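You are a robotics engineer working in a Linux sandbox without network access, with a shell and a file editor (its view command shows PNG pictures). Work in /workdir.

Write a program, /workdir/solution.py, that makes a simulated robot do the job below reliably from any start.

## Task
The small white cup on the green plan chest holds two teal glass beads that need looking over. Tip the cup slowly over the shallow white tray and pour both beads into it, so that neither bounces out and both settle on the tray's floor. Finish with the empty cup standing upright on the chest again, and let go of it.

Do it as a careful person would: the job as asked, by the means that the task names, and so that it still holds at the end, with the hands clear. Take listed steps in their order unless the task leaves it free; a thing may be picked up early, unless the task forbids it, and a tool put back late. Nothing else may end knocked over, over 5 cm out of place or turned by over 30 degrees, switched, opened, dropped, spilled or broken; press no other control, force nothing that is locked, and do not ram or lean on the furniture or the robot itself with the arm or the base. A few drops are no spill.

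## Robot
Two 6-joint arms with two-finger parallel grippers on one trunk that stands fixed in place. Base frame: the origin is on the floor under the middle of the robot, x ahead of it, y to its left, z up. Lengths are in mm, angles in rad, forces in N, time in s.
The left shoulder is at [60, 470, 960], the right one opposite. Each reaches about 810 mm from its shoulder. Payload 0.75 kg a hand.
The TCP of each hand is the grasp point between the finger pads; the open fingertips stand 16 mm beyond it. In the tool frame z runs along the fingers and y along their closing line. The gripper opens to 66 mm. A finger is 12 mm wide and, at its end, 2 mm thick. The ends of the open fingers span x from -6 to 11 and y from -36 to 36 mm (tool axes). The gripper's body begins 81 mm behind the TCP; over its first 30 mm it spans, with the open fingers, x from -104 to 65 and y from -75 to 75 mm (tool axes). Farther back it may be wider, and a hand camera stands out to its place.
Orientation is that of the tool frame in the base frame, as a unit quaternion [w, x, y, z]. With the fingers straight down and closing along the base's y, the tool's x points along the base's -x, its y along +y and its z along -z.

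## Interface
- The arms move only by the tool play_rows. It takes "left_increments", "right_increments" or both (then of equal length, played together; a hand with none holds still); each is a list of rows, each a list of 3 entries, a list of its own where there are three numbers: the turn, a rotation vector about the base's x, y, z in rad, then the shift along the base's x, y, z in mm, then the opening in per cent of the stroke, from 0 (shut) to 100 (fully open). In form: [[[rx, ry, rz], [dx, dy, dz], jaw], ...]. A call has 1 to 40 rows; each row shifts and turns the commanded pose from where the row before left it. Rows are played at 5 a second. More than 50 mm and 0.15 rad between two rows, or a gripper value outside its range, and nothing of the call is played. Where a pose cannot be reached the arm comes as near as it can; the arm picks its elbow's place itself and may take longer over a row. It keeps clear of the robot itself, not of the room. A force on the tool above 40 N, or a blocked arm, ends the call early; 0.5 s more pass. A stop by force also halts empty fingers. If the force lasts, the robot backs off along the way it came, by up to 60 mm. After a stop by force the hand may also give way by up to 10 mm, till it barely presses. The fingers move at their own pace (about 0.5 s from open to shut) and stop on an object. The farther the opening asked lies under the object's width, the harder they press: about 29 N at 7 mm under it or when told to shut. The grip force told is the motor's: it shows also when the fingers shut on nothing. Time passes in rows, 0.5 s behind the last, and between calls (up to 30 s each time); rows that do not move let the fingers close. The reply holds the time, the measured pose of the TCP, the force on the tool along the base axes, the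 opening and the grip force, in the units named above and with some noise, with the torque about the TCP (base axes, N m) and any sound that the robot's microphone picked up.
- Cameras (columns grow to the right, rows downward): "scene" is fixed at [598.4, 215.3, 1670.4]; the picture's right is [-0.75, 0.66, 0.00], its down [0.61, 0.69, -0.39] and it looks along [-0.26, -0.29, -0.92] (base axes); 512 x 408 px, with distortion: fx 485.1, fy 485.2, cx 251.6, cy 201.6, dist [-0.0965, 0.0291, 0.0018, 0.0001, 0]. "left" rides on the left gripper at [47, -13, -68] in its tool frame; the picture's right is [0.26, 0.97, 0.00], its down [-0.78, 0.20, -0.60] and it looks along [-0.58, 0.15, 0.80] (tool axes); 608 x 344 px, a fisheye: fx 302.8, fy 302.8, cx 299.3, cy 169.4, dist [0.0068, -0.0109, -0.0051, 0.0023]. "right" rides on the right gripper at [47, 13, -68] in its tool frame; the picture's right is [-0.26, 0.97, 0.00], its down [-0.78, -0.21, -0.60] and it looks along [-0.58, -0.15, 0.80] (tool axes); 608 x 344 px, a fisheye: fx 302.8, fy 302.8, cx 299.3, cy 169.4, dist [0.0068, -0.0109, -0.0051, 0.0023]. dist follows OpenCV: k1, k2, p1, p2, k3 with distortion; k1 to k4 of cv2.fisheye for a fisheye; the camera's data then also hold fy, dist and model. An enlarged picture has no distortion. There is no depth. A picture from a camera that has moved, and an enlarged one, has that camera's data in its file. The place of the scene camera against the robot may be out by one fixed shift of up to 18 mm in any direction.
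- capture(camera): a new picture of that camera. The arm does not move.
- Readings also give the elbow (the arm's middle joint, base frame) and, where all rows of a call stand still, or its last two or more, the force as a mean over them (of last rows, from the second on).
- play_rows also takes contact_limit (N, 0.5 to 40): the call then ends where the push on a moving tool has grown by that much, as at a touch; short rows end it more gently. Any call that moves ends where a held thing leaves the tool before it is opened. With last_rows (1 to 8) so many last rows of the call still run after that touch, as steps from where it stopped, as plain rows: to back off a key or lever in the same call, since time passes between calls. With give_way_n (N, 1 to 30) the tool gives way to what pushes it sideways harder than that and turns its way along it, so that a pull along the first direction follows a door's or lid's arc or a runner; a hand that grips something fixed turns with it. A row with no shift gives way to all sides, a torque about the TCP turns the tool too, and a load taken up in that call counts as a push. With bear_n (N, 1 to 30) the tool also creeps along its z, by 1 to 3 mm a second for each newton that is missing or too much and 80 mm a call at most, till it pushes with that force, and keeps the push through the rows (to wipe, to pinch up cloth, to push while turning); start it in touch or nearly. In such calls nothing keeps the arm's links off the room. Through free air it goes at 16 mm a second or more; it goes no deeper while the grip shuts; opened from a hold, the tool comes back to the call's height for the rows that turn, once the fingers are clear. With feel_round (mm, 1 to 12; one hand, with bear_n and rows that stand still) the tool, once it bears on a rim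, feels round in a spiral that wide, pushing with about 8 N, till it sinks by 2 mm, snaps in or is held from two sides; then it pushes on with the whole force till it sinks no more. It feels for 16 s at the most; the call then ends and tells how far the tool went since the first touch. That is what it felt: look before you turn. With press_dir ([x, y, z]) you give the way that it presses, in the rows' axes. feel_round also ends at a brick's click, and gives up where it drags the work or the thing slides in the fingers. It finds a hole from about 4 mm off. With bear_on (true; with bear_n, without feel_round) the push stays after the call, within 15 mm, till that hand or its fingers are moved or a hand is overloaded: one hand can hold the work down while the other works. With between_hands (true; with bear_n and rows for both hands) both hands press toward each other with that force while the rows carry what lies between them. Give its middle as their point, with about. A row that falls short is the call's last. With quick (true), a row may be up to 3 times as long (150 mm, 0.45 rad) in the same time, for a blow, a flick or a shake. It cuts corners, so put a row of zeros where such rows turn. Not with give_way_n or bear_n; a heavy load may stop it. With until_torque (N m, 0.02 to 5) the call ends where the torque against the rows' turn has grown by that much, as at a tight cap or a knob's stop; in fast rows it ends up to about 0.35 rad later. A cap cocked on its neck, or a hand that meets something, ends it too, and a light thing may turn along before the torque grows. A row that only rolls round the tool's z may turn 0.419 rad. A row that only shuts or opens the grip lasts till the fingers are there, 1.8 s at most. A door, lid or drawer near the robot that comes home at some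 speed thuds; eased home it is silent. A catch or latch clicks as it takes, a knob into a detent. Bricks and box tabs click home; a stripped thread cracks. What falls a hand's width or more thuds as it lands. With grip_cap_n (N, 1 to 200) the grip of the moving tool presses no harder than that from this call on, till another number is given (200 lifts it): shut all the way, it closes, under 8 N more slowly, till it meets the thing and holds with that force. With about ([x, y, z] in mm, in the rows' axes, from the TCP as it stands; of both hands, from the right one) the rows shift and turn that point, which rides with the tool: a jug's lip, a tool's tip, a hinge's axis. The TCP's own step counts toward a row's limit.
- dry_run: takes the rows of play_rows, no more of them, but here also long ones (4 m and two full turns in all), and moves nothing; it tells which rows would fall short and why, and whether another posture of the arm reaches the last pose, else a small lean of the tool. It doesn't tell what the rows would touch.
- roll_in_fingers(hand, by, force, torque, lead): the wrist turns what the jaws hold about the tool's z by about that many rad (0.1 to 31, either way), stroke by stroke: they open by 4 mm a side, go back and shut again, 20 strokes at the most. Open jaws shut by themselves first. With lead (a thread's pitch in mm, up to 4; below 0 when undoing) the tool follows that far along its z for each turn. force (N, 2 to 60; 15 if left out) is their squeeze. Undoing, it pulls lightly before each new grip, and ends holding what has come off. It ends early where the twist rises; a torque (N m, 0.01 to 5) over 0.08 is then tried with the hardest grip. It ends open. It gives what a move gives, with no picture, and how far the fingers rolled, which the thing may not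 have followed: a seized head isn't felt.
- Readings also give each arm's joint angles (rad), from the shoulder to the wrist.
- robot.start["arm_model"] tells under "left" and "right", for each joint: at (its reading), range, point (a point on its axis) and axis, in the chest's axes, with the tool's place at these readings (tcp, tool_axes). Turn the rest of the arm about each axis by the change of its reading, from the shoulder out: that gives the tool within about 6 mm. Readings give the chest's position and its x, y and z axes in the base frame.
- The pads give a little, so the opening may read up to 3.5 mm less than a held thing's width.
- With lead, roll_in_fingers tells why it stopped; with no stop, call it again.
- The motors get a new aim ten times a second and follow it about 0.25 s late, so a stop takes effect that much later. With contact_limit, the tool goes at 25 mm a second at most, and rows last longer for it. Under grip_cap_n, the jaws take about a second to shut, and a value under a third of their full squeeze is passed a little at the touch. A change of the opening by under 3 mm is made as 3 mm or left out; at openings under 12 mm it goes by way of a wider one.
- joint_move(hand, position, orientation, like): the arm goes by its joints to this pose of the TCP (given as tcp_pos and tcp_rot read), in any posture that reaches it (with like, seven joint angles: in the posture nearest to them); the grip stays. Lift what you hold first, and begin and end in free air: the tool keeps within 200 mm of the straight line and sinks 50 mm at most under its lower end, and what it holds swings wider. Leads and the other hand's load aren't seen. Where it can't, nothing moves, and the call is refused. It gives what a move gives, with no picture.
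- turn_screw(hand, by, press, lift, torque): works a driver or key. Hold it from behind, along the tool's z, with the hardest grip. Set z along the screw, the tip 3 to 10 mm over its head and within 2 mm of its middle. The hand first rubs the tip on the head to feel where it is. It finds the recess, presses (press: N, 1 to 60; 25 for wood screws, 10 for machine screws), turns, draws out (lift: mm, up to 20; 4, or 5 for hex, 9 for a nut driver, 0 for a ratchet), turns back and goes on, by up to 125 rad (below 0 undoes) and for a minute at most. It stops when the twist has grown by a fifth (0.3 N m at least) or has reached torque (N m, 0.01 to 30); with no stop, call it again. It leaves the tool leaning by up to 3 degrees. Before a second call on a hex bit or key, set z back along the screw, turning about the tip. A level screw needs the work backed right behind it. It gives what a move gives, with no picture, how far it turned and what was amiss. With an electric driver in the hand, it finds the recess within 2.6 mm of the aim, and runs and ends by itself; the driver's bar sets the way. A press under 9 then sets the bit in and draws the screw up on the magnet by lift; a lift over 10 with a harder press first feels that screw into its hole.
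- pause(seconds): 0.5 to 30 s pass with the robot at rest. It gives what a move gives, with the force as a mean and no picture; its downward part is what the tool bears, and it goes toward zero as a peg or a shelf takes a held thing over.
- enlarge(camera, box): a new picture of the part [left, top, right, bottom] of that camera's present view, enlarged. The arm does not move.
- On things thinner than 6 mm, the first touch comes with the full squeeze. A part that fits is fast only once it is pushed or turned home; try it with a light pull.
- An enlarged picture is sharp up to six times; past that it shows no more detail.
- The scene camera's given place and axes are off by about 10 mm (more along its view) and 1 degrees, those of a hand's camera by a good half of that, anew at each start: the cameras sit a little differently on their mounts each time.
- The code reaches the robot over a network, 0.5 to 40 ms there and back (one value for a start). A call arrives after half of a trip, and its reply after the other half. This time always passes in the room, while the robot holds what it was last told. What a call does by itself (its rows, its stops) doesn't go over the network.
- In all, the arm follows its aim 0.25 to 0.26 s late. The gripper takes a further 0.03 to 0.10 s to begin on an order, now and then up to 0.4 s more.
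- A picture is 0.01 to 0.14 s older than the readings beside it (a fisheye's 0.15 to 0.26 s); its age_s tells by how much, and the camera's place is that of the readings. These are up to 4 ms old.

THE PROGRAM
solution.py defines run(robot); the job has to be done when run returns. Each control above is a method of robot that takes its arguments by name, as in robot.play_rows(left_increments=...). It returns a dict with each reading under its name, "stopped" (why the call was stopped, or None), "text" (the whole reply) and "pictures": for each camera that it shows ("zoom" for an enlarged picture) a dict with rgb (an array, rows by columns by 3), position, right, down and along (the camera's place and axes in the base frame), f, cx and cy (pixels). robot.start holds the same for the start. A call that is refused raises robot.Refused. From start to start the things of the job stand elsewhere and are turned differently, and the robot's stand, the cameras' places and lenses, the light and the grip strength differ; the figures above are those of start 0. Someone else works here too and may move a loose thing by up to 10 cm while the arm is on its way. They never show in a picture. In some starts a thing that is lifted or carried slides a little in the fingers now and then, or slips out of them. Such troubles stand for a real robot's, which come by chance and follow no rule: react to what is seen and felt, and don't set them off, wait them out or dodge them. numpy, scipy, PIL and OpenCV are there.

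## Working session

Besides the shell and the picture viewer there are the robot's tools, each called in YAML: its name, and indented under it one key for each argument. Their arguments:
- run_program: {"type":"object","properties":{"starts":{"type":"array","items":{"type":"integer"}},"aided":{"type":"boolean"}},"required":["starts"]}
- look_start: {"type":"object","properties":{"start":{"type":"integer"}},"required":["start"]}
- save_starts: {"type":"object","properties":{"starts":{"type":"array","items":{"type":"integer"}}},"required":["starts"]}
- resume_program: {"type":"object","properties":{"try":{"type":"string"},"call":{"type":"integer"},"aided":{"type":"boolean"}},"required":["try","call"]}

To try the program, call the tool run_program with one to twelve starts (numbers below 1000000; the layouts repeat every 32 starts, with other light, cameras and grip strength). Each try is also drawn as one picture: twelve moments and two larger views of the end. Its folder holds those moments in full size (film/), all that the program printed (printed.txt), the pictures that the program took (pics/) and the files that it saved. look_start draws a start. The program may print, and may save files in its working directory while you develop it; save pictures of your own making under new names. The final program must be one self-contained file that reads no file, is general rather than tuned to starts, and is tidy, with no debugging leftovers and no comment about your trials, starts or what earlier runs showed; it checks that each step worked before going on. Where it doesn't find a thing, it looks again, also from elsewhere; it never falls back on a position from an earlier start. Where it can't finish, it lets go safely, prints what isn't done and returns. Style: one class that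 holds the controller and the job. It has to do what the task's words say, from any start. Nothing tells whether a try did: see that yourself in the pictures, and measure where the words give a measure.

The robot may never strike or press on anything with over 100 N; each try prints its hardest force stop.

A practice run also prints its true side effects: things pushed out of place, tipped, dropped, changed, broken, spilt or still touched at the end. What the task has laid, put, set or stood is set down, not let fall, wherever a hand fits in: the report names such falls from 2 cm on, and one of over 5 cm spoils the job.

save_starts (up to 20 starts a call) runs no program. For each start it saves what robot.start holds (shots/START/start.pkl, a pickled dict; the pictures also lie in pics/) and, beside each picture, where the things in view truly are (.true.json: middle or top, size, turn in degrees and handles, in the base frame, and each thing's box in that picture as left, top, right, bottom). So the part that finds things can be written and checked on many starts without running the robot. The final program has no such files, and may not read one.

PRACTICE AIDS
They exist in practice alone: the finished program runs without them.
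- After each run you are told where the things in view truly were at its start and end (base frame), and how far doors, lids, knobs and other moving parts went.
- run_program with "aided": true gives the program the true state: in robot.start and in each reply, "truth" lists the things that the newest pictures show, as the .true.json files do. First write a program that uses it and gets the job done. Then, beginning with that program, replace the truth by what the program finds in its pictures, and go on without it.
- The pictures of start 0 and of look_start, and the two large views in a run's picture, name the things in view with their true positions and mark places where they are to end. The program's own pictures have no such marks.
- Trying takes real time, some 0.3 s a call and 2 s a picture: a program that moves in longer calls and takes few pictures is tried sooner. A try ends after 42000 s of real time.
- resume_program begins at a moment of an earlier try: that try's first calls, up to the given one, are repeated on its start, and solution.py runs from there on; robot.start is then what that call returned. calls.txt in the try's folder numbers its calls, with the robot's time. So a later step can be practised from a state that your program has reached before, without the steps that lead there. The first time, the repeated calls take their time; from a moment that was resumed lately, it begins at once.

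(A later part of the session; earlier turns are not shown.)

```bash
cd /workdir; sed -n 420,1000p dev/main.py
```

```text
        self.jaw = self.OPEN
        self.eye_error, self.eye_quality = np.zeros(3), 0.0   # the left camera's offset on its mount
        self.cup = self.tray = None                           # poses in terms of the left arm's readings
        self.tray_in = {}                                     # the tray's pose as each camera saw it last
        self.home = None                                      # where the cup stood when first taken
        self.grasp = self.held = None                         # the tool's pose then; the cup's pose in the tool
        self.way_back = []                                    # safe poses from over the cup to over the tray
        self.watched = None                                   # the point that the right camera is aimed at
        self.tilts = list(np.radians([130, 145]))             # how far each pour that is left tips the cup
        self.beads = 0                                        # beads seen in the tray
        self.read(robot.start)
        self.resync()

    # ---- moving

    def read(self, reply):
        self.poses, self.widths = {}, {}
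        for hand in ("left", "right"):
            self.poses[hand] = (np.array(reply[f"{hand}_tcp_pos"], float), Rot.from_quat(np.roll(reply[f"{hand}_tcp_rot"], -1)))
            self.widths[hand] = reply[f"{hand}_gripper_width"]
        self.pose = self.poses["left"]

    def resync(self):
        """Take the command to be the measured pose, as it is at the start and after a stop."""
        self.sag = SAG.copy()
        self.command = pose_at(joints_for(self.pose) + np.clip(0, SAG - PLAY, SAG + PLAY))

    def play(self, rows, hand="left"):
        for first in range(0, len(rows), 40):
            reply = self.robot.play_rows(**{f"{hand}_increments": rows[first:first + 40]})
            self.read(reply)
            if reply["stopped"]:
                if hand == "left":
                    self.resync()
                raise Setback(reply["stopped"])

    def wait(self, rows, jaw=None):
        self.jaw = self.jaw if jaw is None else jaw
        self.play(rows_through([self.command] * (rows + 1), self.jaw))

    def move(self, *goals, shift=25.0, spin=0.1):
        """Take the left tool through poses, each joint's command leading it by its sag and play."""
        q = joints_for(self.pose)
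        lead, commands = joints_for(self.command) - q, [self.command]
        for a, b in zip((self.pose,) + goals, goals):
            for pose in between(a, b, shift, spin):
                step = joints_for(pose) - q
                q = q + step
                if q[2] < 0.45 or np.abs(step).max() > 1.0:
                    raise Setback("the arm cannot go that way")
                lead = np.clip(lead + 8 * step, self.sag - PLAY, self.sag + PLAY)
                commands += between(commands[-1], pose_at(q + lead), 48, 0.14)
        self.play(rows_through(commands + commands[-1:], self.jaw))
        self.command = commands[-1]
        seen = joints_for(self.command) - joints_for(self.pose)
        driven = np.abs(lead - self.sag) > 0.99 * PLAY
        self.sag += 0.7 * (seen - np.where(driven, lead, np.clip(seen, self.sag - PLAY, self.sag + PLAY)))

    def look_from(self, point):
        """Hold the left camera over a point and a little short of it."""
        self.jaw, bearing = self.OPEN, azimuth_of(point - SHOULDER)
        self.move((point - 170 * heading(bearing - 0.05) + 150 * Z, aim(bearing - 0.15, np.radians(80))), shift=35)

    def watch(self, point):
        """Aim the right camera at a point, between its own fingers and well clear of the left hand."""
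        if self.watched is not None and np.linalg.norm(point - self.watched) < 55:
            return
        bearing, elevation = azimuth_of(point - SHOULDER * [1, -1, 1]) - 0.2, np.radians(48)
        ray = np.cos(elevation) * heading(bearing) - np.sin(elevation) * Z
        goal = point + 30 * Z - 310 * ray, aim(bearing + 0.15, elevation + np.radians(27))
        start = self.poses["right"]
        self.play(rows_through([start] + between(start, goal, 30, 0.1) + [goal], self.OPEN), "right")
        self.watched, self.tray_in["right"] = point, None

    # ---- seeing

    def prepare(self, camera, cam):
        """Tone a picture; in a hand's picture also hide the fingers, and correct the left camera's place."""
        if camera == "scene":
            return toned(cam)
        pose, sure = self.poses[camera], camera == "left" and self.eye_quality > 0
        if sure:
            cam = dict(cam, position=cam["position"] - pose[1].apply(self.eye_error))
        rings = [[placed(pose, finger_ring(side, self.widths[camera], back)) for back in range(0, 72, 6)] for side in (-1, 1)]
        hidden = cover(cam, [np.vstack(pair) for finger in rings for pair in zip(finger, finger[1:])])
        size = 2 * int(cam["f"] / (80 if sure else 25)) + 1
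        return toned(cam, cv2.dilate(hidden, np.ones((size, size), np.uint8)))

    def picture(self, camera):
        return self.robot.capture(camera=camera)["pictures"][camera]

    def close_up(self, camera, cam, point, radius):
        """A new picture of what lies within `radius` mm of a point, no finer than edges are sharp."""
        height, width = cam["rgb"].shape[:2]
        half = np.clip(radius * pixels_per_mm(cam, point), 20, height / 2 - 1)
        centre = np.clip(project(cam, point), half, [width - half, height - half])
        box = np.r_[centre - half, centre + half].astype(int).tolist()
        zoom = self.robot.enlarge(camera=camera, box=box)["pictures"]["zoom"]
        k = min(2.2 / pixels_per_mm(zoom, point), 1.0)
        zoom = dict(zoom, rgb=cv2.resize(zoom["rgb"], None, fx=k, fy=k, interpolation=cv2.INTER_AREA),
                    cx=(zoom["cx"] + 0.5) * k - 0.5, cy=(zoom["cy"] + 0.5) * k - 0.5, f=zoom["f"] * k, fy=zoom["f"] * k)
        return self.prepare(camera, zoom)

    def track(self, camera, cam, body, guesses, reach, wobble):
        """The quality and pose of the best fit of the cup or the tray near one of the guesses."""
        middle = placed(guesses[0], -25 * Z)
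        zoom = self.close_up(camera, cam, middle, (55 if body is CUP else 150) + reach)
        return best_fit(zoom, body, guesses, reach, wobble)

    def find(self, camera, body, heights, guess=None, reach=15, enough=0.7):
        """The pose of the standing cup or the tray in a camera's terms: near a guess, else anywhere; or None."""
        cam, wobble = self.picture(camera), [0.02, 0.02, 0.1] if camera == "scene" else 0.08
        best = 0.0, None
        if guess is not None:
            best = self.track(camera, cam, body, [guess], reach, wobble)
        if best[0] < enough:
            for guess in sightings(self.prepare(camera, cam), body, heights):
                best = max(best, self.track(camera, cam, body, [guess], 30, wobble), key=lambda found: found[0])
                if best[0] > enough + 0.1:
                    break
        return best[1] if best[0] >= enough and tilt_of(best[1][1]).magnitude() < 0.25 else None

    def find_tray(self, camera, enough):
        tray = self.find(camera, TRAY, self.tray[0][2] + np.arange(-45, 46, 18), self.tray_in.get(camera), enough=enough)
        if tray is not None:
            self.tray_in[camera] = tray
        return tray

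    def calibrate(self):
        """Measure how the left camera sits on its mount, from the open fingertips in its picture."""
        cam, tips = toned(self.picture("left")), fingertips(self.widths["left"])
        quality, pose = fit(cam, tips, scan(cam, tips, self.pose, 18, 18), 2.5, 0.01)
        if quality > self.eye_quality:
            self.eye_quality, self.eye_error = quality, placed(inverse(self.pose), pose[0])

    def look_round(self):
        """Find the cup and the tray roughly: with the scene camera, else with the hands' from several places."""
        self.cup = self.tray = None
        for view in (None, (550, 100), (450, -50), (650, 250)):
            if view is not None:
                self.look_from(np.r_[view, 920.0])
            for camera in ("scene", "left", "right"):
                if self.cup is None:
                    self.cup = self.find(camera, CUP, range(720, 940, 50), enough=0.85)
                if self.tray is None:
                    heights = range(720, 940, 30) if self.cup is None else self.cup[0][2] + np.array([-35, -14, 7])
                    self.tray = self.tray_in[camera] = self.find(camera, TRAY, heights)
                if self.cup is not None and self.tray is not None:
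                    self.tray = self.tray[0], tilt_of(self.tray[1]).inv() * self.tray[1]
                    return
        raise Setback("the cup does not stand in view" if self.cup is None else "the tray is not in view")

    def register(self, cup, enough):
        """Place the tray in the left arm's terms, from a camera that shows it with the cup, whose pose is given."""
        for camera in ("right", "scene"):
            tray = self.find_tray(camera, enough)
            if tray is None:
                continue
            level, cam = tilt_of(tray[1]).inv(), self.picture(camera)
            for place in (tray[0] + level.inv().apply(cup[0] - self.tray[0]), cup[0]):
                quality, seen = self.track(camera, cam, CUP, [(place, level.inv() * cup[1])], 50, 0.08)
                if quality >= enough:
                    self.tray = cup[0] + level.apply(tray[0] - seen[0]), level * tray[1]
                    return
        raise Setback("the cup and the tray are not to be seen together")

    def see_cup(self, reach, enough):
        """Measure the standing cup with the left camera; returns how far it is from where it was taken to be."""
        cup = self.find("left", CUP, self.cup[0][2] + np.array([-20, 0, 20]), self.cup, reach, enough)
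        if cup is None:
            raise Setback("the cup does not stand where it was")
        shift, self.cup = cup[0] - self.cup[0], (cup[0], tilt_of(cup[1]))
        return shift

    def check_hold(self):
        """Make sure that the cup is in the fingers, and measure how it sits there."""
        if self.widths["left"] < 2.5:
            raise Setback("the cup is not in the fingers")
        slid = [chain((8 * Z, Rot.from_rotvec(angle * Y)), (self.held[0] - 8 * Z, self.held[1])) for angle in (0, 0.2, -0.2)]
        quality, cup = self.track("left", self.picture("left"), CUP, [chain(self.pose, held) for held in slid], 14, 0.15)
        if quality >= 0.6:
            self.held = chain(inverse(self.pose), cup)

    def count_beads(self, camera):
        """How many beads this camera sees on the tray's floor."""
        tray = self.find_tray(camera, 0.65)
        if tray is None:
            return 0
        zoom = self.close_up(camera, self.picture(camera), placed(tray, -25 * Z), 160)
        floor = np.vstack([tray_ring(2 * TRAY_WALL, z) for z in (TRAY_WALL - TRAY_HEIGHT, 20 - TRAY_HEIGHT)])
        return teal_spots(zoom, placed(tray, floor), placed(tray, -40 * Z))

    # ---- planning

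    def choose_pinch(self):
        """The pinch, in the cup's frame, that strains the arm least and keeps the hand off the tray."""
        bearing, points = azimuth_of(self.cup[0] - SHOULDER), hand_points(36)

        def pinch(option):
            return rim_pinch(bearing + np.radians(option[0]), np.radians(option[1]))

        def cost(option):
            overlap = shortfall(self.tray, self.cup[0] + placed(pinch(option), points), 8)
            return strain(chain(self.cup, pinch(option))) + 2 * max(overlap, 0) + 0.5 * abs(option[1] - 48) + 0.1 * abs(option[0] - 8)

        return pinch(min(((offset, slant) for offset in range(0, 41, 4) for slant in range(30, 59, 2)), key=cost))

    def beside_cup(self, pinch, over, back):
        """The pinch, drawn back. The arm's true tilt, which the cup's picture shows, is allowed for."""
        place, turn = drawn_back(chain(self.cup, pinch), over, back)
        return self.pose[0] + self.cup[1].inv().apply(place - self.pose[0]), turn

    def pour_poses(self, tilt):
        """Poses that roll the cup from its side to this tilt, each as low as the hand and the cup clear the tray.

        The hand points in over the wall that faces the arm, so that its body hangs outside the tray.
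        """
        bearing = azimuth_of(self.tray[0] - SHOULDER)
        walls = [(self.tray[1].apply(sign * axis), half) for axis, half in zip((X, Y), TRAY_HALF) for sign in (-1, 1)]
        inward, half = max(walls, key=lambda wall: wall[0] @ heading(bearing + 0.15))
        place = self.tray[0] + (68 - half) * inward - 10 * np.cross(Z, inward)
        axis = self.held[1].apply(Z)
        dip, last = np.arccos(-axis[2]) + np.pi / 2 - tilt, -azimuth_of(axis) % (2 * np.pi)
        azimuth = min(azimuth_of(inward) + np.radians(np.arange(0, 36, 2)), key=lambda a: strain((place + 70 * Z, aim(a, dip))))
        points = np.vstack([hand_points(self.widths["left"]), placed(self.held, CUP["rings"].reshape(-1, 3))])
        poses = [(place, aim(azimuth, dip, roll)) for roll in np.linspace(np.radians(80), last, 16)]
        return [raised(pose, shortfall(self.tray, placed(pose, points), 12)) for pose in poses]

    # ---- the steps

    def survey(self):
        """Find the cup and the tray, and get both hands' cameras to look at them."""
        self.look_round()
        self.watch(self.tray[0])
        self.look_from(self.cup[0])
        if self.eye_quality < 0.9:
            self.calibrate()
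        self.see_cup(50, 0.8)
        self.register(self.cup, 0.65)

    def pick_up(self):
        self.jaw = self.ASTRIDE
        pinch = self.choose_pinch()
        self.move(self.beside_cup(pinch, 18, 62))
        shift = self.see_cup(30, 0.62)
        if np.linalg.norm(shift) > 35:
            raise Setback("the cup has moved")
        self.tray = self.tray[0] + shift, self.tray[1]
        pinch = self.choose_pinch()
        self.move(self.beside_cup(pinch, 10, 50), shift=10)
        if np.linalg.norm(self.see_cup(15, 0.62)) > 8:
            raise Setback("the cup has moved")
        goal = self.beside_cup(pinch, 0, 0)
        self.move(self.beside_cup(pinch, 9, 20), shift=8)
        self.move(goal, shift=5)
        if np.linalg.norm(goal[0] - self.pose[0]) > 2:
            self.move(goal, shift=5)
        if np.linalg.norm(goal[0] - self.pose[0]) > 5:
            raise Setback("the fingers did not get astride the wall")
        self.wait(6, self.SHUT)
        if not 2.5 < self.widths["left"] < 20:
            raise Setback("the fingers did not catch the wall")
        self.held = inverse(pinch)
        if self.home is None or past_wall(self.tray, self.cup[0]) > 0:
            self.home, self.grasp = (placed(self.pose, self.held[0]), self.cup[1]), self.pose
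        self.move(raised(self.pose, 20), shift=5)
        self.move(raised(self.pose, 65), shift=12)
        self.check_hold()

    def carry_to_tray(self, tilt):
        """Carry the cup upright to over the tray, and there lay it on its side, which keeps the beads in."""
        place, turn = self.pour_poses(tilt)[0]
        hover = np.r_[place[:2], self.home[0][2] + 100], turn
        options = [(hover[0] - 15 * Z, Rot.from_rotvec(angle * Z) * self.pose[1]) for angle in np.radians(np.arange(-40, 41, 4))]
        upright = min(options, key=lambda option: (option[1] * self.pose[1].inv()).magnitude() + sum(
            strain(pose) for pose in between(self.pose, option, 50, 1) + between(option, hover, 50, 0.15)))
        for pose in (upright, hover):
            self.move(pose, shift=15, spin=0.06)
            self.way_back.append(pose)
        self.wait(2)

    def tip(self, tilt):
        self.check_hold()
        before = self.tray[0]
        self.register(chain(self.pose, self.held), 0.55)
        if np.linalg.norm(self.tray[0] - before) > 60:
            raise Setback("the tray has moved")
        poses = self.pour_poses(tilt)
        self.way_back[-1] = raised(poses[0], 25)
        self.move(self.way_back[-1], poses[0], shift=8, spin=0.05)
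        self.move(*poses[1:], shift=8, spin=0.05)
        self.wait(6)
        self.move(*poses[-2::-1], shift=15, spin=0.14)

    def pour(self):
        """Tip the cup over the tray; if that does not show both beads there, tip it once more and further."""
        while self.tilts and self.beads < BEADS:
            self.watch(self.tray[0])
            self.carry_to_tray(self.tilts[0])
            self.tip(self.tilts[0])
            self.tilts.pop(0)
            self.retrace()
            self.check_beads(("right", "scene"))

    def check_beads(self, cameras):
        for camera in cameras:
            if self.beads < BEADS:
                self.beads = max(self.beads, self.count_beads(camera))

    def retrace(self):
        """Go back the way the hand came, to over the cup's place."""
        while self.way_back:
            self.move(self.way_back[-1], shift=15, spin=0.07)
            self.way_back.pop()
        self.move(raised(self.grasp, 75), shift=15)

    def set_down(self):
        """Lower the cup upright until the chest stops the soft arm, let go and look that it stands."""
        self.check_hold()
        turn = swing((self.grasp[1] * self.held[1]).apply(Z), self.home[1].apply(Z)) * self.grasp[1]
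        rest = self.home[0] - turn.apply(self.held[0]), turn
        self.move(raised(rest, 12), shift=10)
        sag = self.sag.copy()
        for depth in (8, 16, 24):
            self.move(raised(rest, -depth), shift=2.5)
            if self.pose[0][2] > rest[0][2] - depth + 5:
                break
        self.sag = sag
        self.cup = placed(self.pose, self.held[0]), self.home[1]
        self.let_go()
        self.see_cup(15, 0.62)

    def let_go(self):
        self.wait(4, max(self.jaw, self.ASTRIDE))
        self.held = None
        self.move(drawn_back(self.pose, 11, 18), drawn_back(self.pose, 14, 56), shift=6)

    def recover(self):
        """Get clear after a setback: with the cup to over its place, without it to where the camera sees about."""
        if self.held is None:
            self.let_go()
        else:
            self.move(raised(self.pose, 25), shift=8)
            self.retrace()
            if self.widths["left"] > 2.5:
                return
            self.held = None
        if self.cup is not None:
            self.look_from(self.cup[0])

    def work(self):
        if self.held is None:
            self.survey()
            if (self.beads >= BEADS or not self.tilts) and past_wall(self.tray, self.cup[0]) > 0:
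                return
            self.pick_up()
        self.pour()
        self.set_down()

    def attempt(self, step):
        try:
            step()
        except (Setback, self.robot.Refused) as why:
            print("Setback:", why)
            return False
        return True

    def withdraw(self):
        self.look_from(self.cup[0])
        self.check_beads(("right", "scene"))
        if self.beads < BEADS:
            self.look_from(self.tray[0] + 60 * Z)
            self.check_beads(("left",))

    def run(self):
        for _ in range(5):
            standing = self.attempt(self.work)
            if standing:
                break
            self.attempt(self.recover)
        if self.held is not None:
            standing = self.attempt(self.set_down)
        if self.held is not None:
            self.attempt(self.let_go)
        if self.cup is not None and self.tray is not None:
            self.attempt(self.withdraw)
        if self.beads < BEADS:
            print(f"Not done: {self.beads} of {BEADS} beads are seen in the tray.")
        if not standing:
            print("Not done: the cup is not seen standing on the chest.")
        if standing and self.beads >= BEADS:
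            print("Done: both beads lie in the tray and the cup stands on the chest.")


def run(robot):
    PourJob(robot).run()
```

```bash
cd /workdir; cat dev/debug.py; cat dev/sum.py; cat dev/show.py; ls runs
```

```text
import pickle, io, contextlib, traceback, sys, time
np.set_printoptions(precision=1, suppress=True, linewidth=160)
LOG = []
def small(c): return {k: v for k, v in c.items() if k not in ('tones', 'slopes')} | ({'mask': np.isnan(c['tones'][..., 0])} if 'tones' in c else {})
def caller():
    f = sys._getframe(2); n = []
    while f and f.f_code.co_name != 'run': n.append(f.f_code.co_name); f = f.f_back
    return '<'.join(x for x in n if x not in ('find', 'track', 'play', 'attempt', 'work', 'register', 'find_tray', 'check_beads'))
class Dbg(PourJob):
    def read(s, r):
        super().read(r); s.reply = r
        for l in r['text'].split('\n'):
            if l.startswith('heard'): print('   ', l)
        if r['stopped']: print('   STOP', r['stopped'], r['left_force'], r['left_joint angles'])
    def move(s, *g, **k):
        super().move(*g, **k); g = g[-1]
        print('  mv t%.0f' % s.reply['clock'], caller(), g[0].round(), 'err', s.pose[0] - g[0], 'F %.0f' % np.linalg.norm(s.reply['left_force']), 'w', s.widths['left'], 'q', np.degrees(joints_for(s.pose))[2:].round())
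    def close_up(s, camera, *a):
        s.zoom = super().close_up(camera, *a); s.zcam = camera; return s.zoom
    def picture(s, camera):
        r = s.robot.capture(camera=camera); s.raw = r['pictures'][camera]
        if 'truth' in r: s.truth = r['truth']
        if 'truth' in r and sys._getframe(1).f_code.co_name in ('wait', 'register', 'count_beads'): print('     truth', [(t['name'][:4], t['centre'], t['tilt']) for t in r['truth'] if t['name'] in ('glazed cup', 'barrel bead', 'developing tray')]) if camera != 'left' else 0
        return s.raw
    def track(s, camera, cam, body, guesses, *a):
        q, p = super().track(camera, cam, body, guesses, *a); name = 'cup' if body is CUP else 'tray'
        print('#%d' % len(LOG), caller(), camera, name, 'q %.2f' % q, p[0].round(), 'd', p[0] - guesses[0][0], 'ang %.1f' % np.degrees(swing(p[1].apply(Z), guesses[0][1].apply(Z)).magnitude()))
        LOG.append(dict(tag=caller(), camera=camera, body=name, c=small(s.zoom), raw=s.raw, fit=p, q=q, guesses=guesses, args=a, pose=s.pose, held=s.held, truth=getattr(s, 'truth', None), tray=s.tray)); return q, p
    def choose_pinch(s):
        p = super().choose_pinch(); z = p[1].apply(Z); print('pinch az %.0f slant %.0f' % (np.degrees(azimuth_of(z) - azimuth_of(s.cup[0] - SHOULDER)), np.degrees(np.arccos(-z[2] / np.cos(CUP_LEAN)))), 'overlap %.0f' % shortfall(s.tray, s.cup[0] + placed(p, hand_points(36)), 8)); return p
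    def wait(s, rows, jaw=None):
        if 'truth' in s.robot.start and jaw is not None: s.picture('scene')
        super().wait(rows, jaw)
        if 'truth' in s.robot.start and (jaw is not None or rows == 6): print('wait', jaw, 'w', s.widths['left']); s.picture('scene')
    def calibrate(s): super().calibrate(); print('cal %.2f' % s.eye_quality, s.eye_error)
    def register(s, cup, e):
        old = s.tray; t = super().register(cup, e); print('reg', s.tray[0].round(), 'd', s.tray[0] - old[0], 'yaw %.0f' % np.degrees(s.tray[1].as_rotvec()[2])); return t
    def check_hold(s):
        t = super().check_hold(); print('held', s.held[0], 57.3 * s.held[1].apply(Z)); return t
    def count_beads(s, camera):
        n = super().count_beads(camera); print('#%d beads' % len(LOG), camera, n); LOG.append(dict(tag='beads', camera=camera, c=small(s.zoom), n=n, tray=s.tray_in.get(camera))); return n
def run(robot):
    buf = io.StringIO()
    with contextlib.redirect_stdout(buf):
        try: Dbg(robot).run()
        except Exception: print(traceback.format_exc())
    open('out.txt', 'w').write(buf.getvalue()); pickle.dump(LOG, open('log.pkl', 'wb'))
import sys,glob,re
for f in sorted(glob.glob('/workdir/runs/%s_start*/out.txt'%sys.argv[1])):
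    L=open(f).read().split('\n'); o=[]; F=0; E=0
    for l in L:
        m=re.match(r'#(\d+) (\S*) (\w+) (\w+) q (\S+)',l)
        if m: o.append('%s:%s%s%s'%(m[1],m[3][0],m[4][0].upper(),m[5][1:] if m[5][0]=='0' else '1'))
        elif re.match(r'#\d+ beads',l): w=l.split(); o.append('%s:B%s=%s'%(w[0][1:],w[2][0],w[3]))
        elif l.startswith('cal'): o.append('cal'+l[4:8])
        elif l.startswith('pinch'): w=l.split(); o.append('(%s,%s,%s)'%(w[2],w[4],w[6]))
        elif l.startswith('  mv'): F=max(F,int(re.search(r' F (\d+)',l)[1]))
        elif re.search('heard|STOP|Setback|Done|Not done|Error',l): o.append('['+l.strip()[:70 if 'Done' not in l else 4]+']')
    print(f.split('start')[1].split('/')[0],'F',F,*o)
import sys,pickle; exec(open('/workdir/dev/main.py').read())
np.set_printoptions(precision=1,suppress=True,linewidth=160)
def tile(d,size=300,crop=True,raw=False):
    c=d['raw'] if raw else d['c']; rgb=(255*(c['rgb']/255.)**.75).astype(np.uint8); H,W=rgb.shape[:2]
    if 'mask' in c: rgb[c['mask'],2]+=np.minimum(255-rgb[c['mask'],2],50)
    uv=drawn(c,[CUP if d['body']=='cup' else TRAY],d['fit'])[1] if 'fit' in d else np.zeros((0,2))
    w=uv[(uv[:,0]>0)&(uv[:,0]<W)&(uv[:,1]>0)&(uv[:,1]<H)]
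    if len(w)<5 or not crop: w=np.array([[W*.1,H*.1],[W*.9,H*.9]])
    m=(w.max(0)+w.min(0))/2; z=size/2/((w.max(0)-w.min(0)).max()/2*1.25)
    M=np.array([[z,0,size/2-z*m[0]],[0,z,size/2-z*m[1]]]); im=cv2.warpAffine(rgb,M,(size,size),flags=cv2.INTER_CUBIC)
    for u in uv[::1 if d.get('body')=='cup' else 3]:
        q=M@np.r_[u,1]
        if abs(q).max()<5000: cv2.circle(im,(int(round(q[0])),int(round(q[1]))),1,(255,0,0),-1)
    cv2.putText(im,'%s %s'%(d.get('id',''),'%.2f'%d['q'] if 'q' in d else d.get('n','')),(3,14),0,.5,(255,255,0),1); return im
def sheet(t,cols=5,f='/workdir/dev/m.png'):
    t=t+[0*t[0]]*(-len(t)%cols); cv2.imwrite(f,np.vstack([np.hstack(t[i:i+cols]) for i in range(0,len(t),cols)])[...,::-1])
def load(r):
    import glob; f=glob.glob('/workdir/runs/%s/log.pkl'%r.replace('_','_start'))[0]; L=pickle.load(open(f,'rb'))
    for i,d in enumerate(L): d['id']='%s#%d'%(r,i)
    return L
if __name__=='__main__':
    T=[]
    for a in sys.argv[1:]:
        r,_,ids=a.partition(':'); L=load(r)
        for i in (ids.split(',') if ids else map(str,range(len(L)))): T.append(tile(L[int(i.rstrip('fr'))],crop=i[-1] not in 'fr',raw=i[-1]=='r'))
    sheet(T)
002_start1
004_start23
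005_start30
006_start7
007_start7
008_start25
009_start32
009_start33
009_start36
009_start43
009_start46
009_start51
009_start59
009_start63
010_start32
010_start33
010_start36
010_start43
010_start46
010_start63
011_start32
011_start36
012_start32
012_start43
013_start33
013_start46
013_start51
013_start59
013_start63
013_start76
013_start85
013_start94
```

```bash
cd /workdir; python dev/sum.py 013; cat runs/013_start33/out.txt; ls runs/013_start33 runs/013_start33/film
```

```text
33 F 27 0:sC.98 1:sT.86 cal0.98 2:lC1 3:rT.93 4:rC.76 (22,48,-32) 5:lC.86 (22,48,-32) 6:lC.81 7:lC.75 8:lC.83 9:rT.68 10:rC.74 [heard: thud, thud] 11:rT.92 12:Br=2 13:lC.78 14:lC.88 [Done]
46 F 27 0:sC1 1:sT.90 cal0.99 2:lC.97 3:rT.67 4:rT.62 5:rT.44 6:rT.33 7:rC.89 (22,48,-35) 8:lC.81 (22,48,-35) 9:lC.71 10:lC.74 11:lC.75 12:rT.62 13:rC.68 [heard: thud, thud] 14:rT.65 15:Br=2 16:lC.58 17:lC.88 [Done]
51 F 27 0:sC.99 1:sT.73 2:sT.46 3:sT.49 4:sT.72 cal0.99 5:lC1 6:rT.80 7:rC.85 (26,48,-35) 8:lC.76 (30,48,-35) 9:lC.84 10:lC.90 11:lC.93 12:rT.64 13:rC.47 14:rC.62 [heard: thud] 15:rT.75 16:Br=2 17:lC.90 18:lC.80 [Done]
59 F 23 0:sC.97 1:sT.93 cal0.99 2:lC.98 3:rT.93 4:rC.91 (22,48,-35) 5:lC.80 (18,48,-35) 6:lC.74 7:lC.86 8:lC.80 9:rT.73 10:rC.49 11:rC.54 12:sT.88 13:sC.61 [heard: thud] 14:rT.96 15:Br=2 16:lC.87 17:lC.73 [Done]
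63 F 30 0:sC1 1:sT.96 cal0.98 2:lC.97 3:rT.94 4:rC.91 (22,48,-30) 5:lC.79 (22,48,-30) 6:lC.74 7:lC.80 8:lC.79 9:rT.71 10:rC.66 [heard: thud, thud] 11:rT.94 12:Br=2 13:lC.82 14:lC.83 [Done]
76 F 30 0:sC1 1:sT.91 cal0.98 2:lC.97 3:rT.95 4:rC.91 (22,48,-36) 5:lC.82 (22,48,-36) 6:lC.75 7:lC.74 8:lC.82 9:rT.69 10:rC.66 [heard: thud, thud] 11:rT.93 12:Br=2 13:lC.75 14:lC.88 [Done]
85 F 35 0:sC.99 1:sT.90 cal1.00 2:lC1 3:rT.96 4:rC.94 (17,50,-36) 5:lC.89 (20,54,-34) 6:lC.79 7:lC.90 8:lC.75 9:rT.80 10:rC.39 11:rC.57 12:rT.96 13:Br=2 14:lC.75 15:lC.85 [Done]
94 F 30 0:sC.99 1:sT.79 2:sT.78 3:sT.52 4:sT.57 cal0.98 5:lC.97 6:rT.97 7:rC.93 (17,50,-36) 8:lC.77 (20,54,-33) 9:lC.71 10:lC.92 11:lC.81 12:rT.72 13:rC.58 14:rT.91 15:Br=2 16:lC.81 17:lC.78 [Done]
#0 look_round<survey scene cup q 0.98 [633. 101. 860.] d [-4.1  3.8 40.4] ang 0.4
#1 look_round<survey scene tray q 0.86 [495.  -8. 841.] d [ -2.9  -7.5 -26.3] ang 0.2
  mv t8 look_from<survey [ 495.  200. 1010.] err [-0.  -0.6  5.7] F 19 w 66.0 q [ 66.   2.  80. -10.]
cal 0.98 [10.5  3.3 -9. ]
#2 see_cup<survey left cup q 1.00 [637. 103. 849.] d [  3.6   1.8 -11.9] ang 3.8
#3 survey right tray q 0.93 [478. -20. 808.] d [ 8.4  7.3 -6.4] ang 4.3
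     truth [('glaz', [629.0, 106.0, 808.0], 0), ('deve', [491.0, -5.0, 801.0], 0), ('barr', [636.0, 112.0, 787.0], 0), ('barr', [623.0, 100.0, 787.0], 0)]
#4 survey right cup q 0.76 [620.  84. 813.] d [-0.6 -6.1  9.3] ang 3.9
reg [496.  -1. 832.] d [ 1.3  6.2 -9.2] yaw 51
pinch az 22 slant 48 overlap -32
  mv t16 pick_up [603. 124. 896.] err [-0.7  0.2  2.4] F 8 w 34.0 q [ 79. -61.  26.  60.]
#5 see_cup<pick_up left cup q 0.86 [619.  88. 845.] d [-17.5 -14.7  -4. ] ang 1.0
pinch az 22 slant 48 overlap -32
  mv t18 pick_up [600. 114. 885.] err [-1.4  0.3 -1.7] F 18 w 34.0 q [ 78. -60.  26.  59.]
#6 see_cup<pick_up left cup q 0.81 [618.  90. 842.] d [-1.5  1.2 -2.7] ang 0.9
  mv t21 pick_up [621. 111. 862.] err [-0.8 -0.  -1.9] F 19 w 34.0 q [ 72. -56.  25.  55.]
  mv t22 pick_up [631. 111. 842.] err [ 0.7 -1.3  4. ] F 20 w 33.8 q [ 69. -58.  24.  57.]
  mv t24 pick_up [631. 111. 842.] err [ 0.7 -1.4  3.6] F 10 w 33.8 q [ 68. -57.  24.  56.]
     truth [('glaz', [629.0, 106.0, 808.0], 0), ('deve', [491.0, -5.0, 801.0], 0), ('barr', [636.0, 112.0, 787.0], 0)]
wait 0.0 w 7.9
     truth [('glaz', [632.0, 104.0, 808.0], 1), ('deve', [491.0, -5.0, 801.0], 0)]
  mv t27 pick_up [632. 110. 864.] err [-1.8  1.7 -9.5] F 10 w 5.6 q [ 68. -52.  25.  50.]
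  mv t29 pick_up [630. 112. 919.] err [-1.3 -0.6 -1.6] F 9 w 5.6 q [ 66. -40.  31.  37.]
#7 check_hold<check_hold<pick_up left cup q 0.75 [619.  87. 913.] d [ 4.8 -2.8 -2.9] ang 12.5
held [ -1.2 -27.   -0.7] [-32.7   9.4 -46.1]
  mv t35 carry_to_tray<pour [459. -13. 927.] err [-0.3 -0.4  2.1] F 19 w 5.6 q [ 71. -53.  46.  63.]
  mv t41 carry_to_tray<pour [459. -13. 942.] err [ 0.2 -1.9  1.5] F 4 w 5.6 q [  99. -156.   54.   84.]
#8 check_hold<check_hold<tip<pour left cup q 0.83 [456. -19. 916.] d [-0.3  0.  -0. ] ang 0.6
held [ -1.4 -27.   -0.9] [-32.5   9.  -46.3]
#9 tip<pour right tray q 0.68 [478. -20. 807.] d [-0.1  0.2 -0.5] ang 0.5
     truth [('glaz', [507.0, -8.0, 918.0], 77), ('deve', [491.0, -5.0, 801.0], 0), ('barr', [517.0, 4.0, 903.0], 116), ('barr', [517.0, -10.0, 898.0], 108)]
#10 tip<pour right cup q 0.74 [468. -21. 910.] d [ 4.7  0.9 13.7] ang 1.0
reg [475. -17. 814.] d [ -3.7  -0.7 -14. ] yaw 51
  mv t47 tip<pour [455. -14. 911.] err [ 0.3 -0.7  1.1] F 15 w 5.6 q [  99. -157.   59.   86.]
    heard: thud, thud
  mv t58 tip<pour [455. -14. 938.] err [-1.6 -0.3 -0.5] F 15 w 5.6 q [  99. -154.   56.  -32.]
wait None w 5.6
     truth [('glaz', [506.0, 12.0, 972.0], 133), ('deve', [491.0, -5.0, 801.0], 0), ('barr', [494.0, -8.0, 785.0], 180), ('barr', [469.0, 0.0, 787.0], 90)]
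  mv t64 tip<pour [455. -14. 911.] err [1.9 1.7 1.6] F 17 w 5.6 q [  99. -158.   59.   86.]
  mv t65 retrace<pour [455. -14. 936.] err [-0.8  0.8 -0.8] F 18 w 5.6 q [ 100. -156.   57.   85.]
  mv t70 retrace<pour [459. -13. 927.] err [-2.1  0.8 -5.3] F 21 w 5.6 q [ 72. -52.  47.  63.]
  mv t74 retrace<pour [632. 110. 919.] err [ 0.8  2.3 -3.7] F 21 w 5.6 q [ 66. -42.  30.  39.]
#11 count_beads<count_beads<pour right tray q 0.92 [478. -20. 808.] d [-0.5 -0.2  0.4] ang 0.6
     truth [('glaz', [639.0, 99.0, 876.0], 11), ('deve', [491.0, -5.0, 801.0], 0), ('barr', [494.0, -8.0, 785.0], 180), ('barr', [469.0, 0.0, 787.0], 90)]
#12 beads right 2
#13 check_hold<check_hold<set_down left cup q 0.78 [623.  88. 910.] d [ 0.4  0.5 -0.7] ang 1.0
held [ -0.8 -26.5  -0.3] [-32.8   9.9 -45.9]
  mv t79 set_down [627. 112. 859.] err [-1.  -0.2 -0.4] F 27 w 5.6 q [ 56. -26.  41.  23.]
  mv t81 set_down [627. 112. 839.] err [ 1.  -1.5  8.1] F 9 w 5.6 q [ 57. -28.  38.  26.]
     truth [('glaz', [625.0, 98.0, 808.0], 1), ('deve', [491.0, -5.0, 801.0], 0), ('barr', [494.0, -8.0, 785.0], 180), ('barr', [469.0, 0.0, 787.0], 90)]
wait 52.0 w 34.6
     truth [('glaz', [623.0, 97.0, 809.0], 2), ('deve', [491.0, -5.0, 801.0], 0), ('barr', [494.0, -8.0, 785.0], 180), ('barr', [469.0, 0.0, 787.0], 90)]
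  mv t86 let_go<set_down [601. 111. 894.] err [ 0.8 -1.1  2.7] F 25 w 34.6 q [ 64. -28.  40.  28.]
#14 see_cup<set_down left cup q 0.88 [618.  86. 845.] d [ 0.2 -1.2  2.4] ang 2.5
  mv t89 look_from<withdraw [483. 189. 995.] err [-0.2 -0.4  5.9] F 8 w 65.6 q [ 70.   2.  77. -10.]
Done: both beads lie in the tray and the cup stands on the chest.
runs/013_start33:
calls.txt
film
film.png
log.pkl
out.txt
pics
printed.txt
solution.py

runs/013_start33/film:
00_0s.png
01_0s.png
02_13s.png
03_18s.png
04_24s.png
05_35s.png
06_47s.png
07_59s.png
08_70s.png
09_79s.png
10_83s.png
11_89s.png
```

```bash
cd /workdir; cat runs/013_start51/out.txt; cat runs/013_start51/calls.txt | head -80
```

```text
#0 look_round<survey scene cup q 0.99 [625. 123. 828.] d [22.5 38.1 57.5] ang 0.5
#1 look_round<survey scene tray q 0.73 [466. -20. 808.] d [-11.9 -17.8 -26.1] ang 1.4
#2 look_round<survey scene tray q 0.46 [ 641. -163.  803.] d [-9.1 22.3 10.1] ang 0.4
#3 look_round<survey scene tray q 0.49 [ 575. -190.  847.] d [ 2.3 72.2 54.8] ang 3.2
#4 look_round<survey scene tray q 0.72 [466. -20. 808.] d [-51.8 -47.7 -26.1] ang 1.4
  mv t11 look_from<survey [485. 219. 978.] err [0.4 0.7 5.7] F 22 w 65.9 q [ 78.   1.  72. -10.]
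cal 0.99 [-10.7   2.8   8.1]
#5 see_cup<survey left cup q 1.00 [631.  99. 856.] d [  6.3 -24.   28.7] ang 4.9
#6 survey right tray q 0.80 [460. -51. 836.] d [-2.1  1.   0.3] ang 2.2
     truth [('glaz', [629.0, 106.0, 808.0], 0), ('deve', [467.0, -36.0, 801.0], 0)]
#7 survey right cup q 0.85 [632.  77. 852.] d [  4.5  10.5 -31.9] ang 5.0
reg [460. -30. 841.] d [-5.2 -9.5 32.2] yaw 36
pinch az 26 slant 48 overlap -35
  mv t20 pick_up [607. 134. 899.] err [ 0.3  0.1 -0.7] F 19 w 34.0 q [ 78. -52.  26.  58.]
#8 see_cup<pick_up left cup q 0.76 [621. 103. 844.] d [-10.5   3.9 -12.2] ang 1.9
pinch az 30 slant 48 overlap -35
  mv t22 pick_up [602. 132. 882.] err [ 0.4  1.4 -1.1] F 21 w 34.0 q [ 77. -51.  28.  62.]
#9 see_cup<pick_up left cup q 0.84 [621. 104. 843.] d [ 0.2  0.8 -1.4] ang 0.4
  mv t24 pick_up [624. 130. 861.] err [-1.3  0.4 -0.6] F 22 w 34.0 q [ 72. -49.  28.  59.]
  mv t26 pick_up [633. 132. 841.] err [1.5 0.1 2.2] F 20 w 34.0 q [ 68. -50.  27.  59.]
  mv t26 pick_up [633. 132. 841.] err [ 2.  -0.8  1.3] F 16 w 33.5 q [ 69. -51.  26.  61.]
     truth [('glaz', [629.0, 106.0, 808.0], 0), ('deve', [467.0, -36.0, 801.0], 0)]
wait 0.0 w 7.3
     truth [('glaz', [631.0, 108.0, 808.0], 2), ('deve', [467.0, -36.0, 801.0], 0)]
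  mv t30 pick_up [634. 132. 861.] err [-3.   0.1 -8.2] F 11 w 7.3 q [ 69. -47.  28.  56.]
  mv t32 pick_up [631. 132. 918.] err [-0.8  0.9 -2.3] F 10 w 7.0 q [ 66. -38.  34.  45.]
#10 check_hold<check_hold<pick_up left cup q 0.90 [620. 111. 919.] d [0.6 2.8 1.4] ang 2.5
held [ -0.4 -22.6  -7.4] [-40.3  12.6 -38.8]
  mv t36 carry_to_tray<pour [432. -18. 928.] err [-1.9 -0.7  2.6] F 25 w 7.0 q [ 69. -49.  53.  72.]
  mv t43 carry_to_tray<pour [432. -18. 943.] err [-0.5  1.4 -1.4] F 20 w 7.0 q [ 104. -157.   39.   84.]
#11 check_hold<check_hold<tip<pour left cup q 0.93 [421. -13. 920.] d [-0.  -0.9 -0.7] ang 1.8
held [ -0.9 -23.3  -6.7] [-39.   13.2 -39.9]
#12 tip<pour right tray q 0.64 [460. -51. 835.] d [ 0.   0.  -0.2] ang 0.5
     truth [('glaz', [452.0, -27.0, 916.0], 69), ('deve', [467.0, -36.0, 801.0], 0), ('barr', [458.0, -33.0, 895.0], 112), ('barr', [462.0, -19.0, 895.0], 94)]
#13 tip<pour right cup q 0.47 [442. -23. 910.] d [  8.4  17.5 -18. ] ang 3.8
#14 tip<pour right cup q 0.62 [417. -41. 939.] d [ -3.9 -28.3  19.4] ang 7.7
reg [467. -25. 817.] d [ 17.2   0.3 -10.9] yaw 35
  mv t50 tip<pour [449. -17. 897.] err [ 0.6  0.6 -0.1] F 16 w 7.0 q [ 100. -159.   46.   86.]
    heard: thud
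  mv t60 tip<pour [449. -17. 883.] err [-1.1  0.3 -0.9] F 17 w 6.8 q [ 100. -158.   47.  -32.]
wait None w 6.8
     truth [('glaz', [473.0, -29.0, 920.0], 132), ('deve', [467.0, -36.0, 801.0], 0), ('barr', [461.0, 30.0, 785.0], 180), ('barr', [384.0, -17.0, 785.0], 180)]
  mv t66 tip<pour [449. -17. 897.] err [ 2.1  2.2 -0.9] F 10 w 6.8 q [ 100. -159.   48.   87.]
  mv t67 retrace<pour [449. -17. 922.] err [ 0.1 -0.4 -0.9] F 21 w 6.8 q [ 101. -157.   44.   85.]
  mv t73 retrace<pour [432. -18. 928.] err [-4.6 -1.8 -0.3] F 24 w 6.5 q [ 70. -49.  53.  72.]
  mv t77 retrace<pour [634. 132. 916.] err [-0.4  0.6  0.1] F 20 w 6.2 q [ 66. -40.  33.  47.]
#15 count_beads<count_beads<pour right tray q 0.75 [460. -51. 835.] d [-0.4  0.1 -0. ] ang 0.6
     truth [('glaz', [632.0, 107.0, 882.0], 5), ('deve', [467.0, -36.0, 801.0], 0), ('barr', [461.0, 30.0, 785.0], 180), ('barr', [384.0, -17.0, 785.0], 180)]
#16 beads right 2
#17 check_hold<check_hold<set_down left cup q 0.90 [623. 111. 919.] d [-0.8  0.8 -0. ] ang 1.7
held [ -0.2 -22.8  -7.3] [-37.7  13.1 -41.1]
  mv t80 set_down [633. 129. 852.] err [ 0.3 -1.5 -0.6] F 27 w 6.2 q [ 62. -36.  35.  43.]
  mv t82 set_down [633. 129. 832.] err [ 3.  -0.2  9.3] F 14 w 6.2 q [ 63. -40.  33.  46.]
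     truth [('glaz', [632.0, 106.0, 808.0], 0), ('deve', [467.0, -36.0, 801.0], 0), ('barr', [461.0, 30.0, 785.0], 180), ('barr', [384.0, -17.0, 785.0], 180)]
wait 52.0 w 34.0
     truth [('glaz', [628.0, 104.0, 810.0], 7), ('deve', [467.0, -36.0, 801.0], 0), ('barr', [461.0, 30.0, 785.0], 180), ('barr', [384.0, -17.0, 785.0], 180)]
  mv t87 let_go<set_down [606. 130. 889.] err [1.7 0.1 1.3] F 26 w 34.3 q [ 70. -39.  35.  46.]
#18 see_cup<set_down left cup q 0.80 [624. 103. 844.] d [-2.  -4.7  0.5] ang 0.9
  mv t90 look_from<withdraw [486. 203. 994.] err [ 0.4 -0.7  6.6] F 10 w 65.9 q [ 72.   2.  75. -11.]
Done: both beads lie in the tray and the cup stands on the chest.
1 0.0 s capture
2 0.3 s enlarge
3 0.3 s capture
4 2.0 s enlarge
5 2.5 s enlarge
6 3.1 s enlarge
7 3.8 s enlarge
8 6.8 s play_rows
9 10.8 s play_rows
10 10.8 s capture
11 11.6 s capture
12 11.6 s enlarge
13 12.1 s capture
14 15.4 s enlarge
15 16.3 s capture
16 16.4 s enlarge
17 19.6 s play_rows
18 19.6 s capture
19 19.6 s enlarge
20 21.7 s play_rows
21 21.7 s capture
22 21.7 s enlarge
23 23.7 s play_rows
24 25.5 s play_rows
25 26.4 s play_rows
26 26.4 s capture
27 28.4 s play_rows
28 28.4 s capture
29 29.9 s play_rows
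30 31.9 s play_rows
31 31.9 s capture
32 31.9 s enlarge
33 36.3 s play_rows
34 42.8 s play_rows
35 43.8 s play_rows
36 43.8 s capture
37 43.8 s enlarge
38 44.1 s capture
39 44.1 s enlarge
40 44.4 s capture
41 44.5 s enlarge
42 45.9 s enlarge
43 49.5 s play_rows
44 58.1 s play_rows
45 59.8 s play_rows
46 61.5 s play_rows
47 61.6 s capture
48 66.3 s play_rows
49 67.4 s play_rows
50 73.0 s play_rows
51 77.3 s play_rows
52 77.3 s capture
53 77.4 s enlarge
54 77.7 s capture
55 77.7 s enlarge
56 77.8 s capture
57 77.8 s enlarge
58 80.0 s play_rows
59 82.3 s play_rows
60 82.3 s capture
61 83.8 s play_rows
62 83.9 s capture
63 86.8 s play_rows
64 86.8 s capture
65 86.8 s enlarge
66 89.7 s play_rows
```

View /workdir/runs/013_start33/film.png

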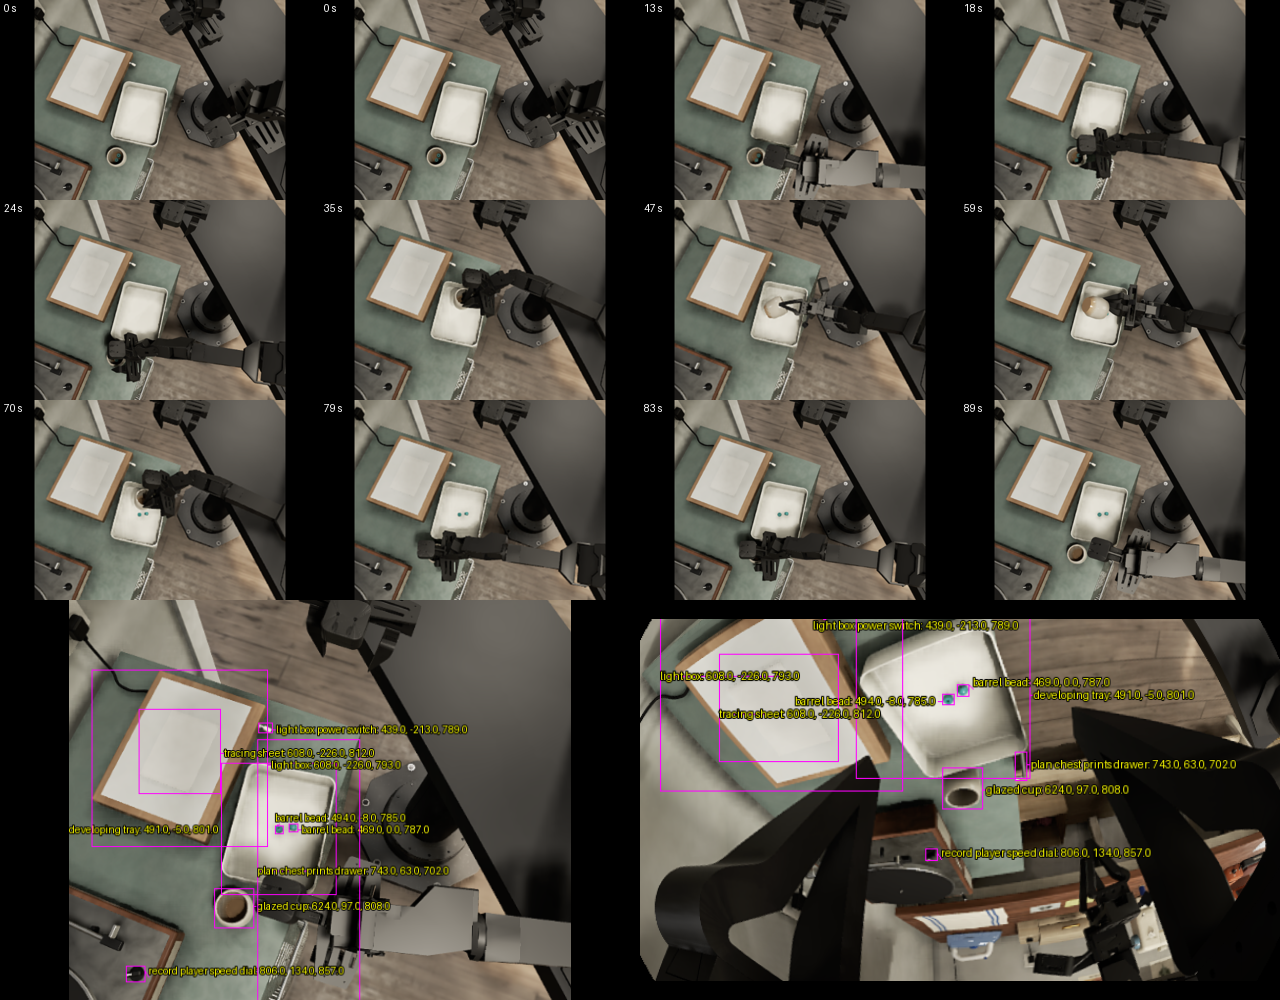

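```bash
cd /workdir; python dev/show.py 013_33:6,7,8,10,10r 013_51:11,13,14,14r,12 013_85:8,10,11,11r,9 013_59:10,11,13,11r,13r
```

```text
(no output)
```

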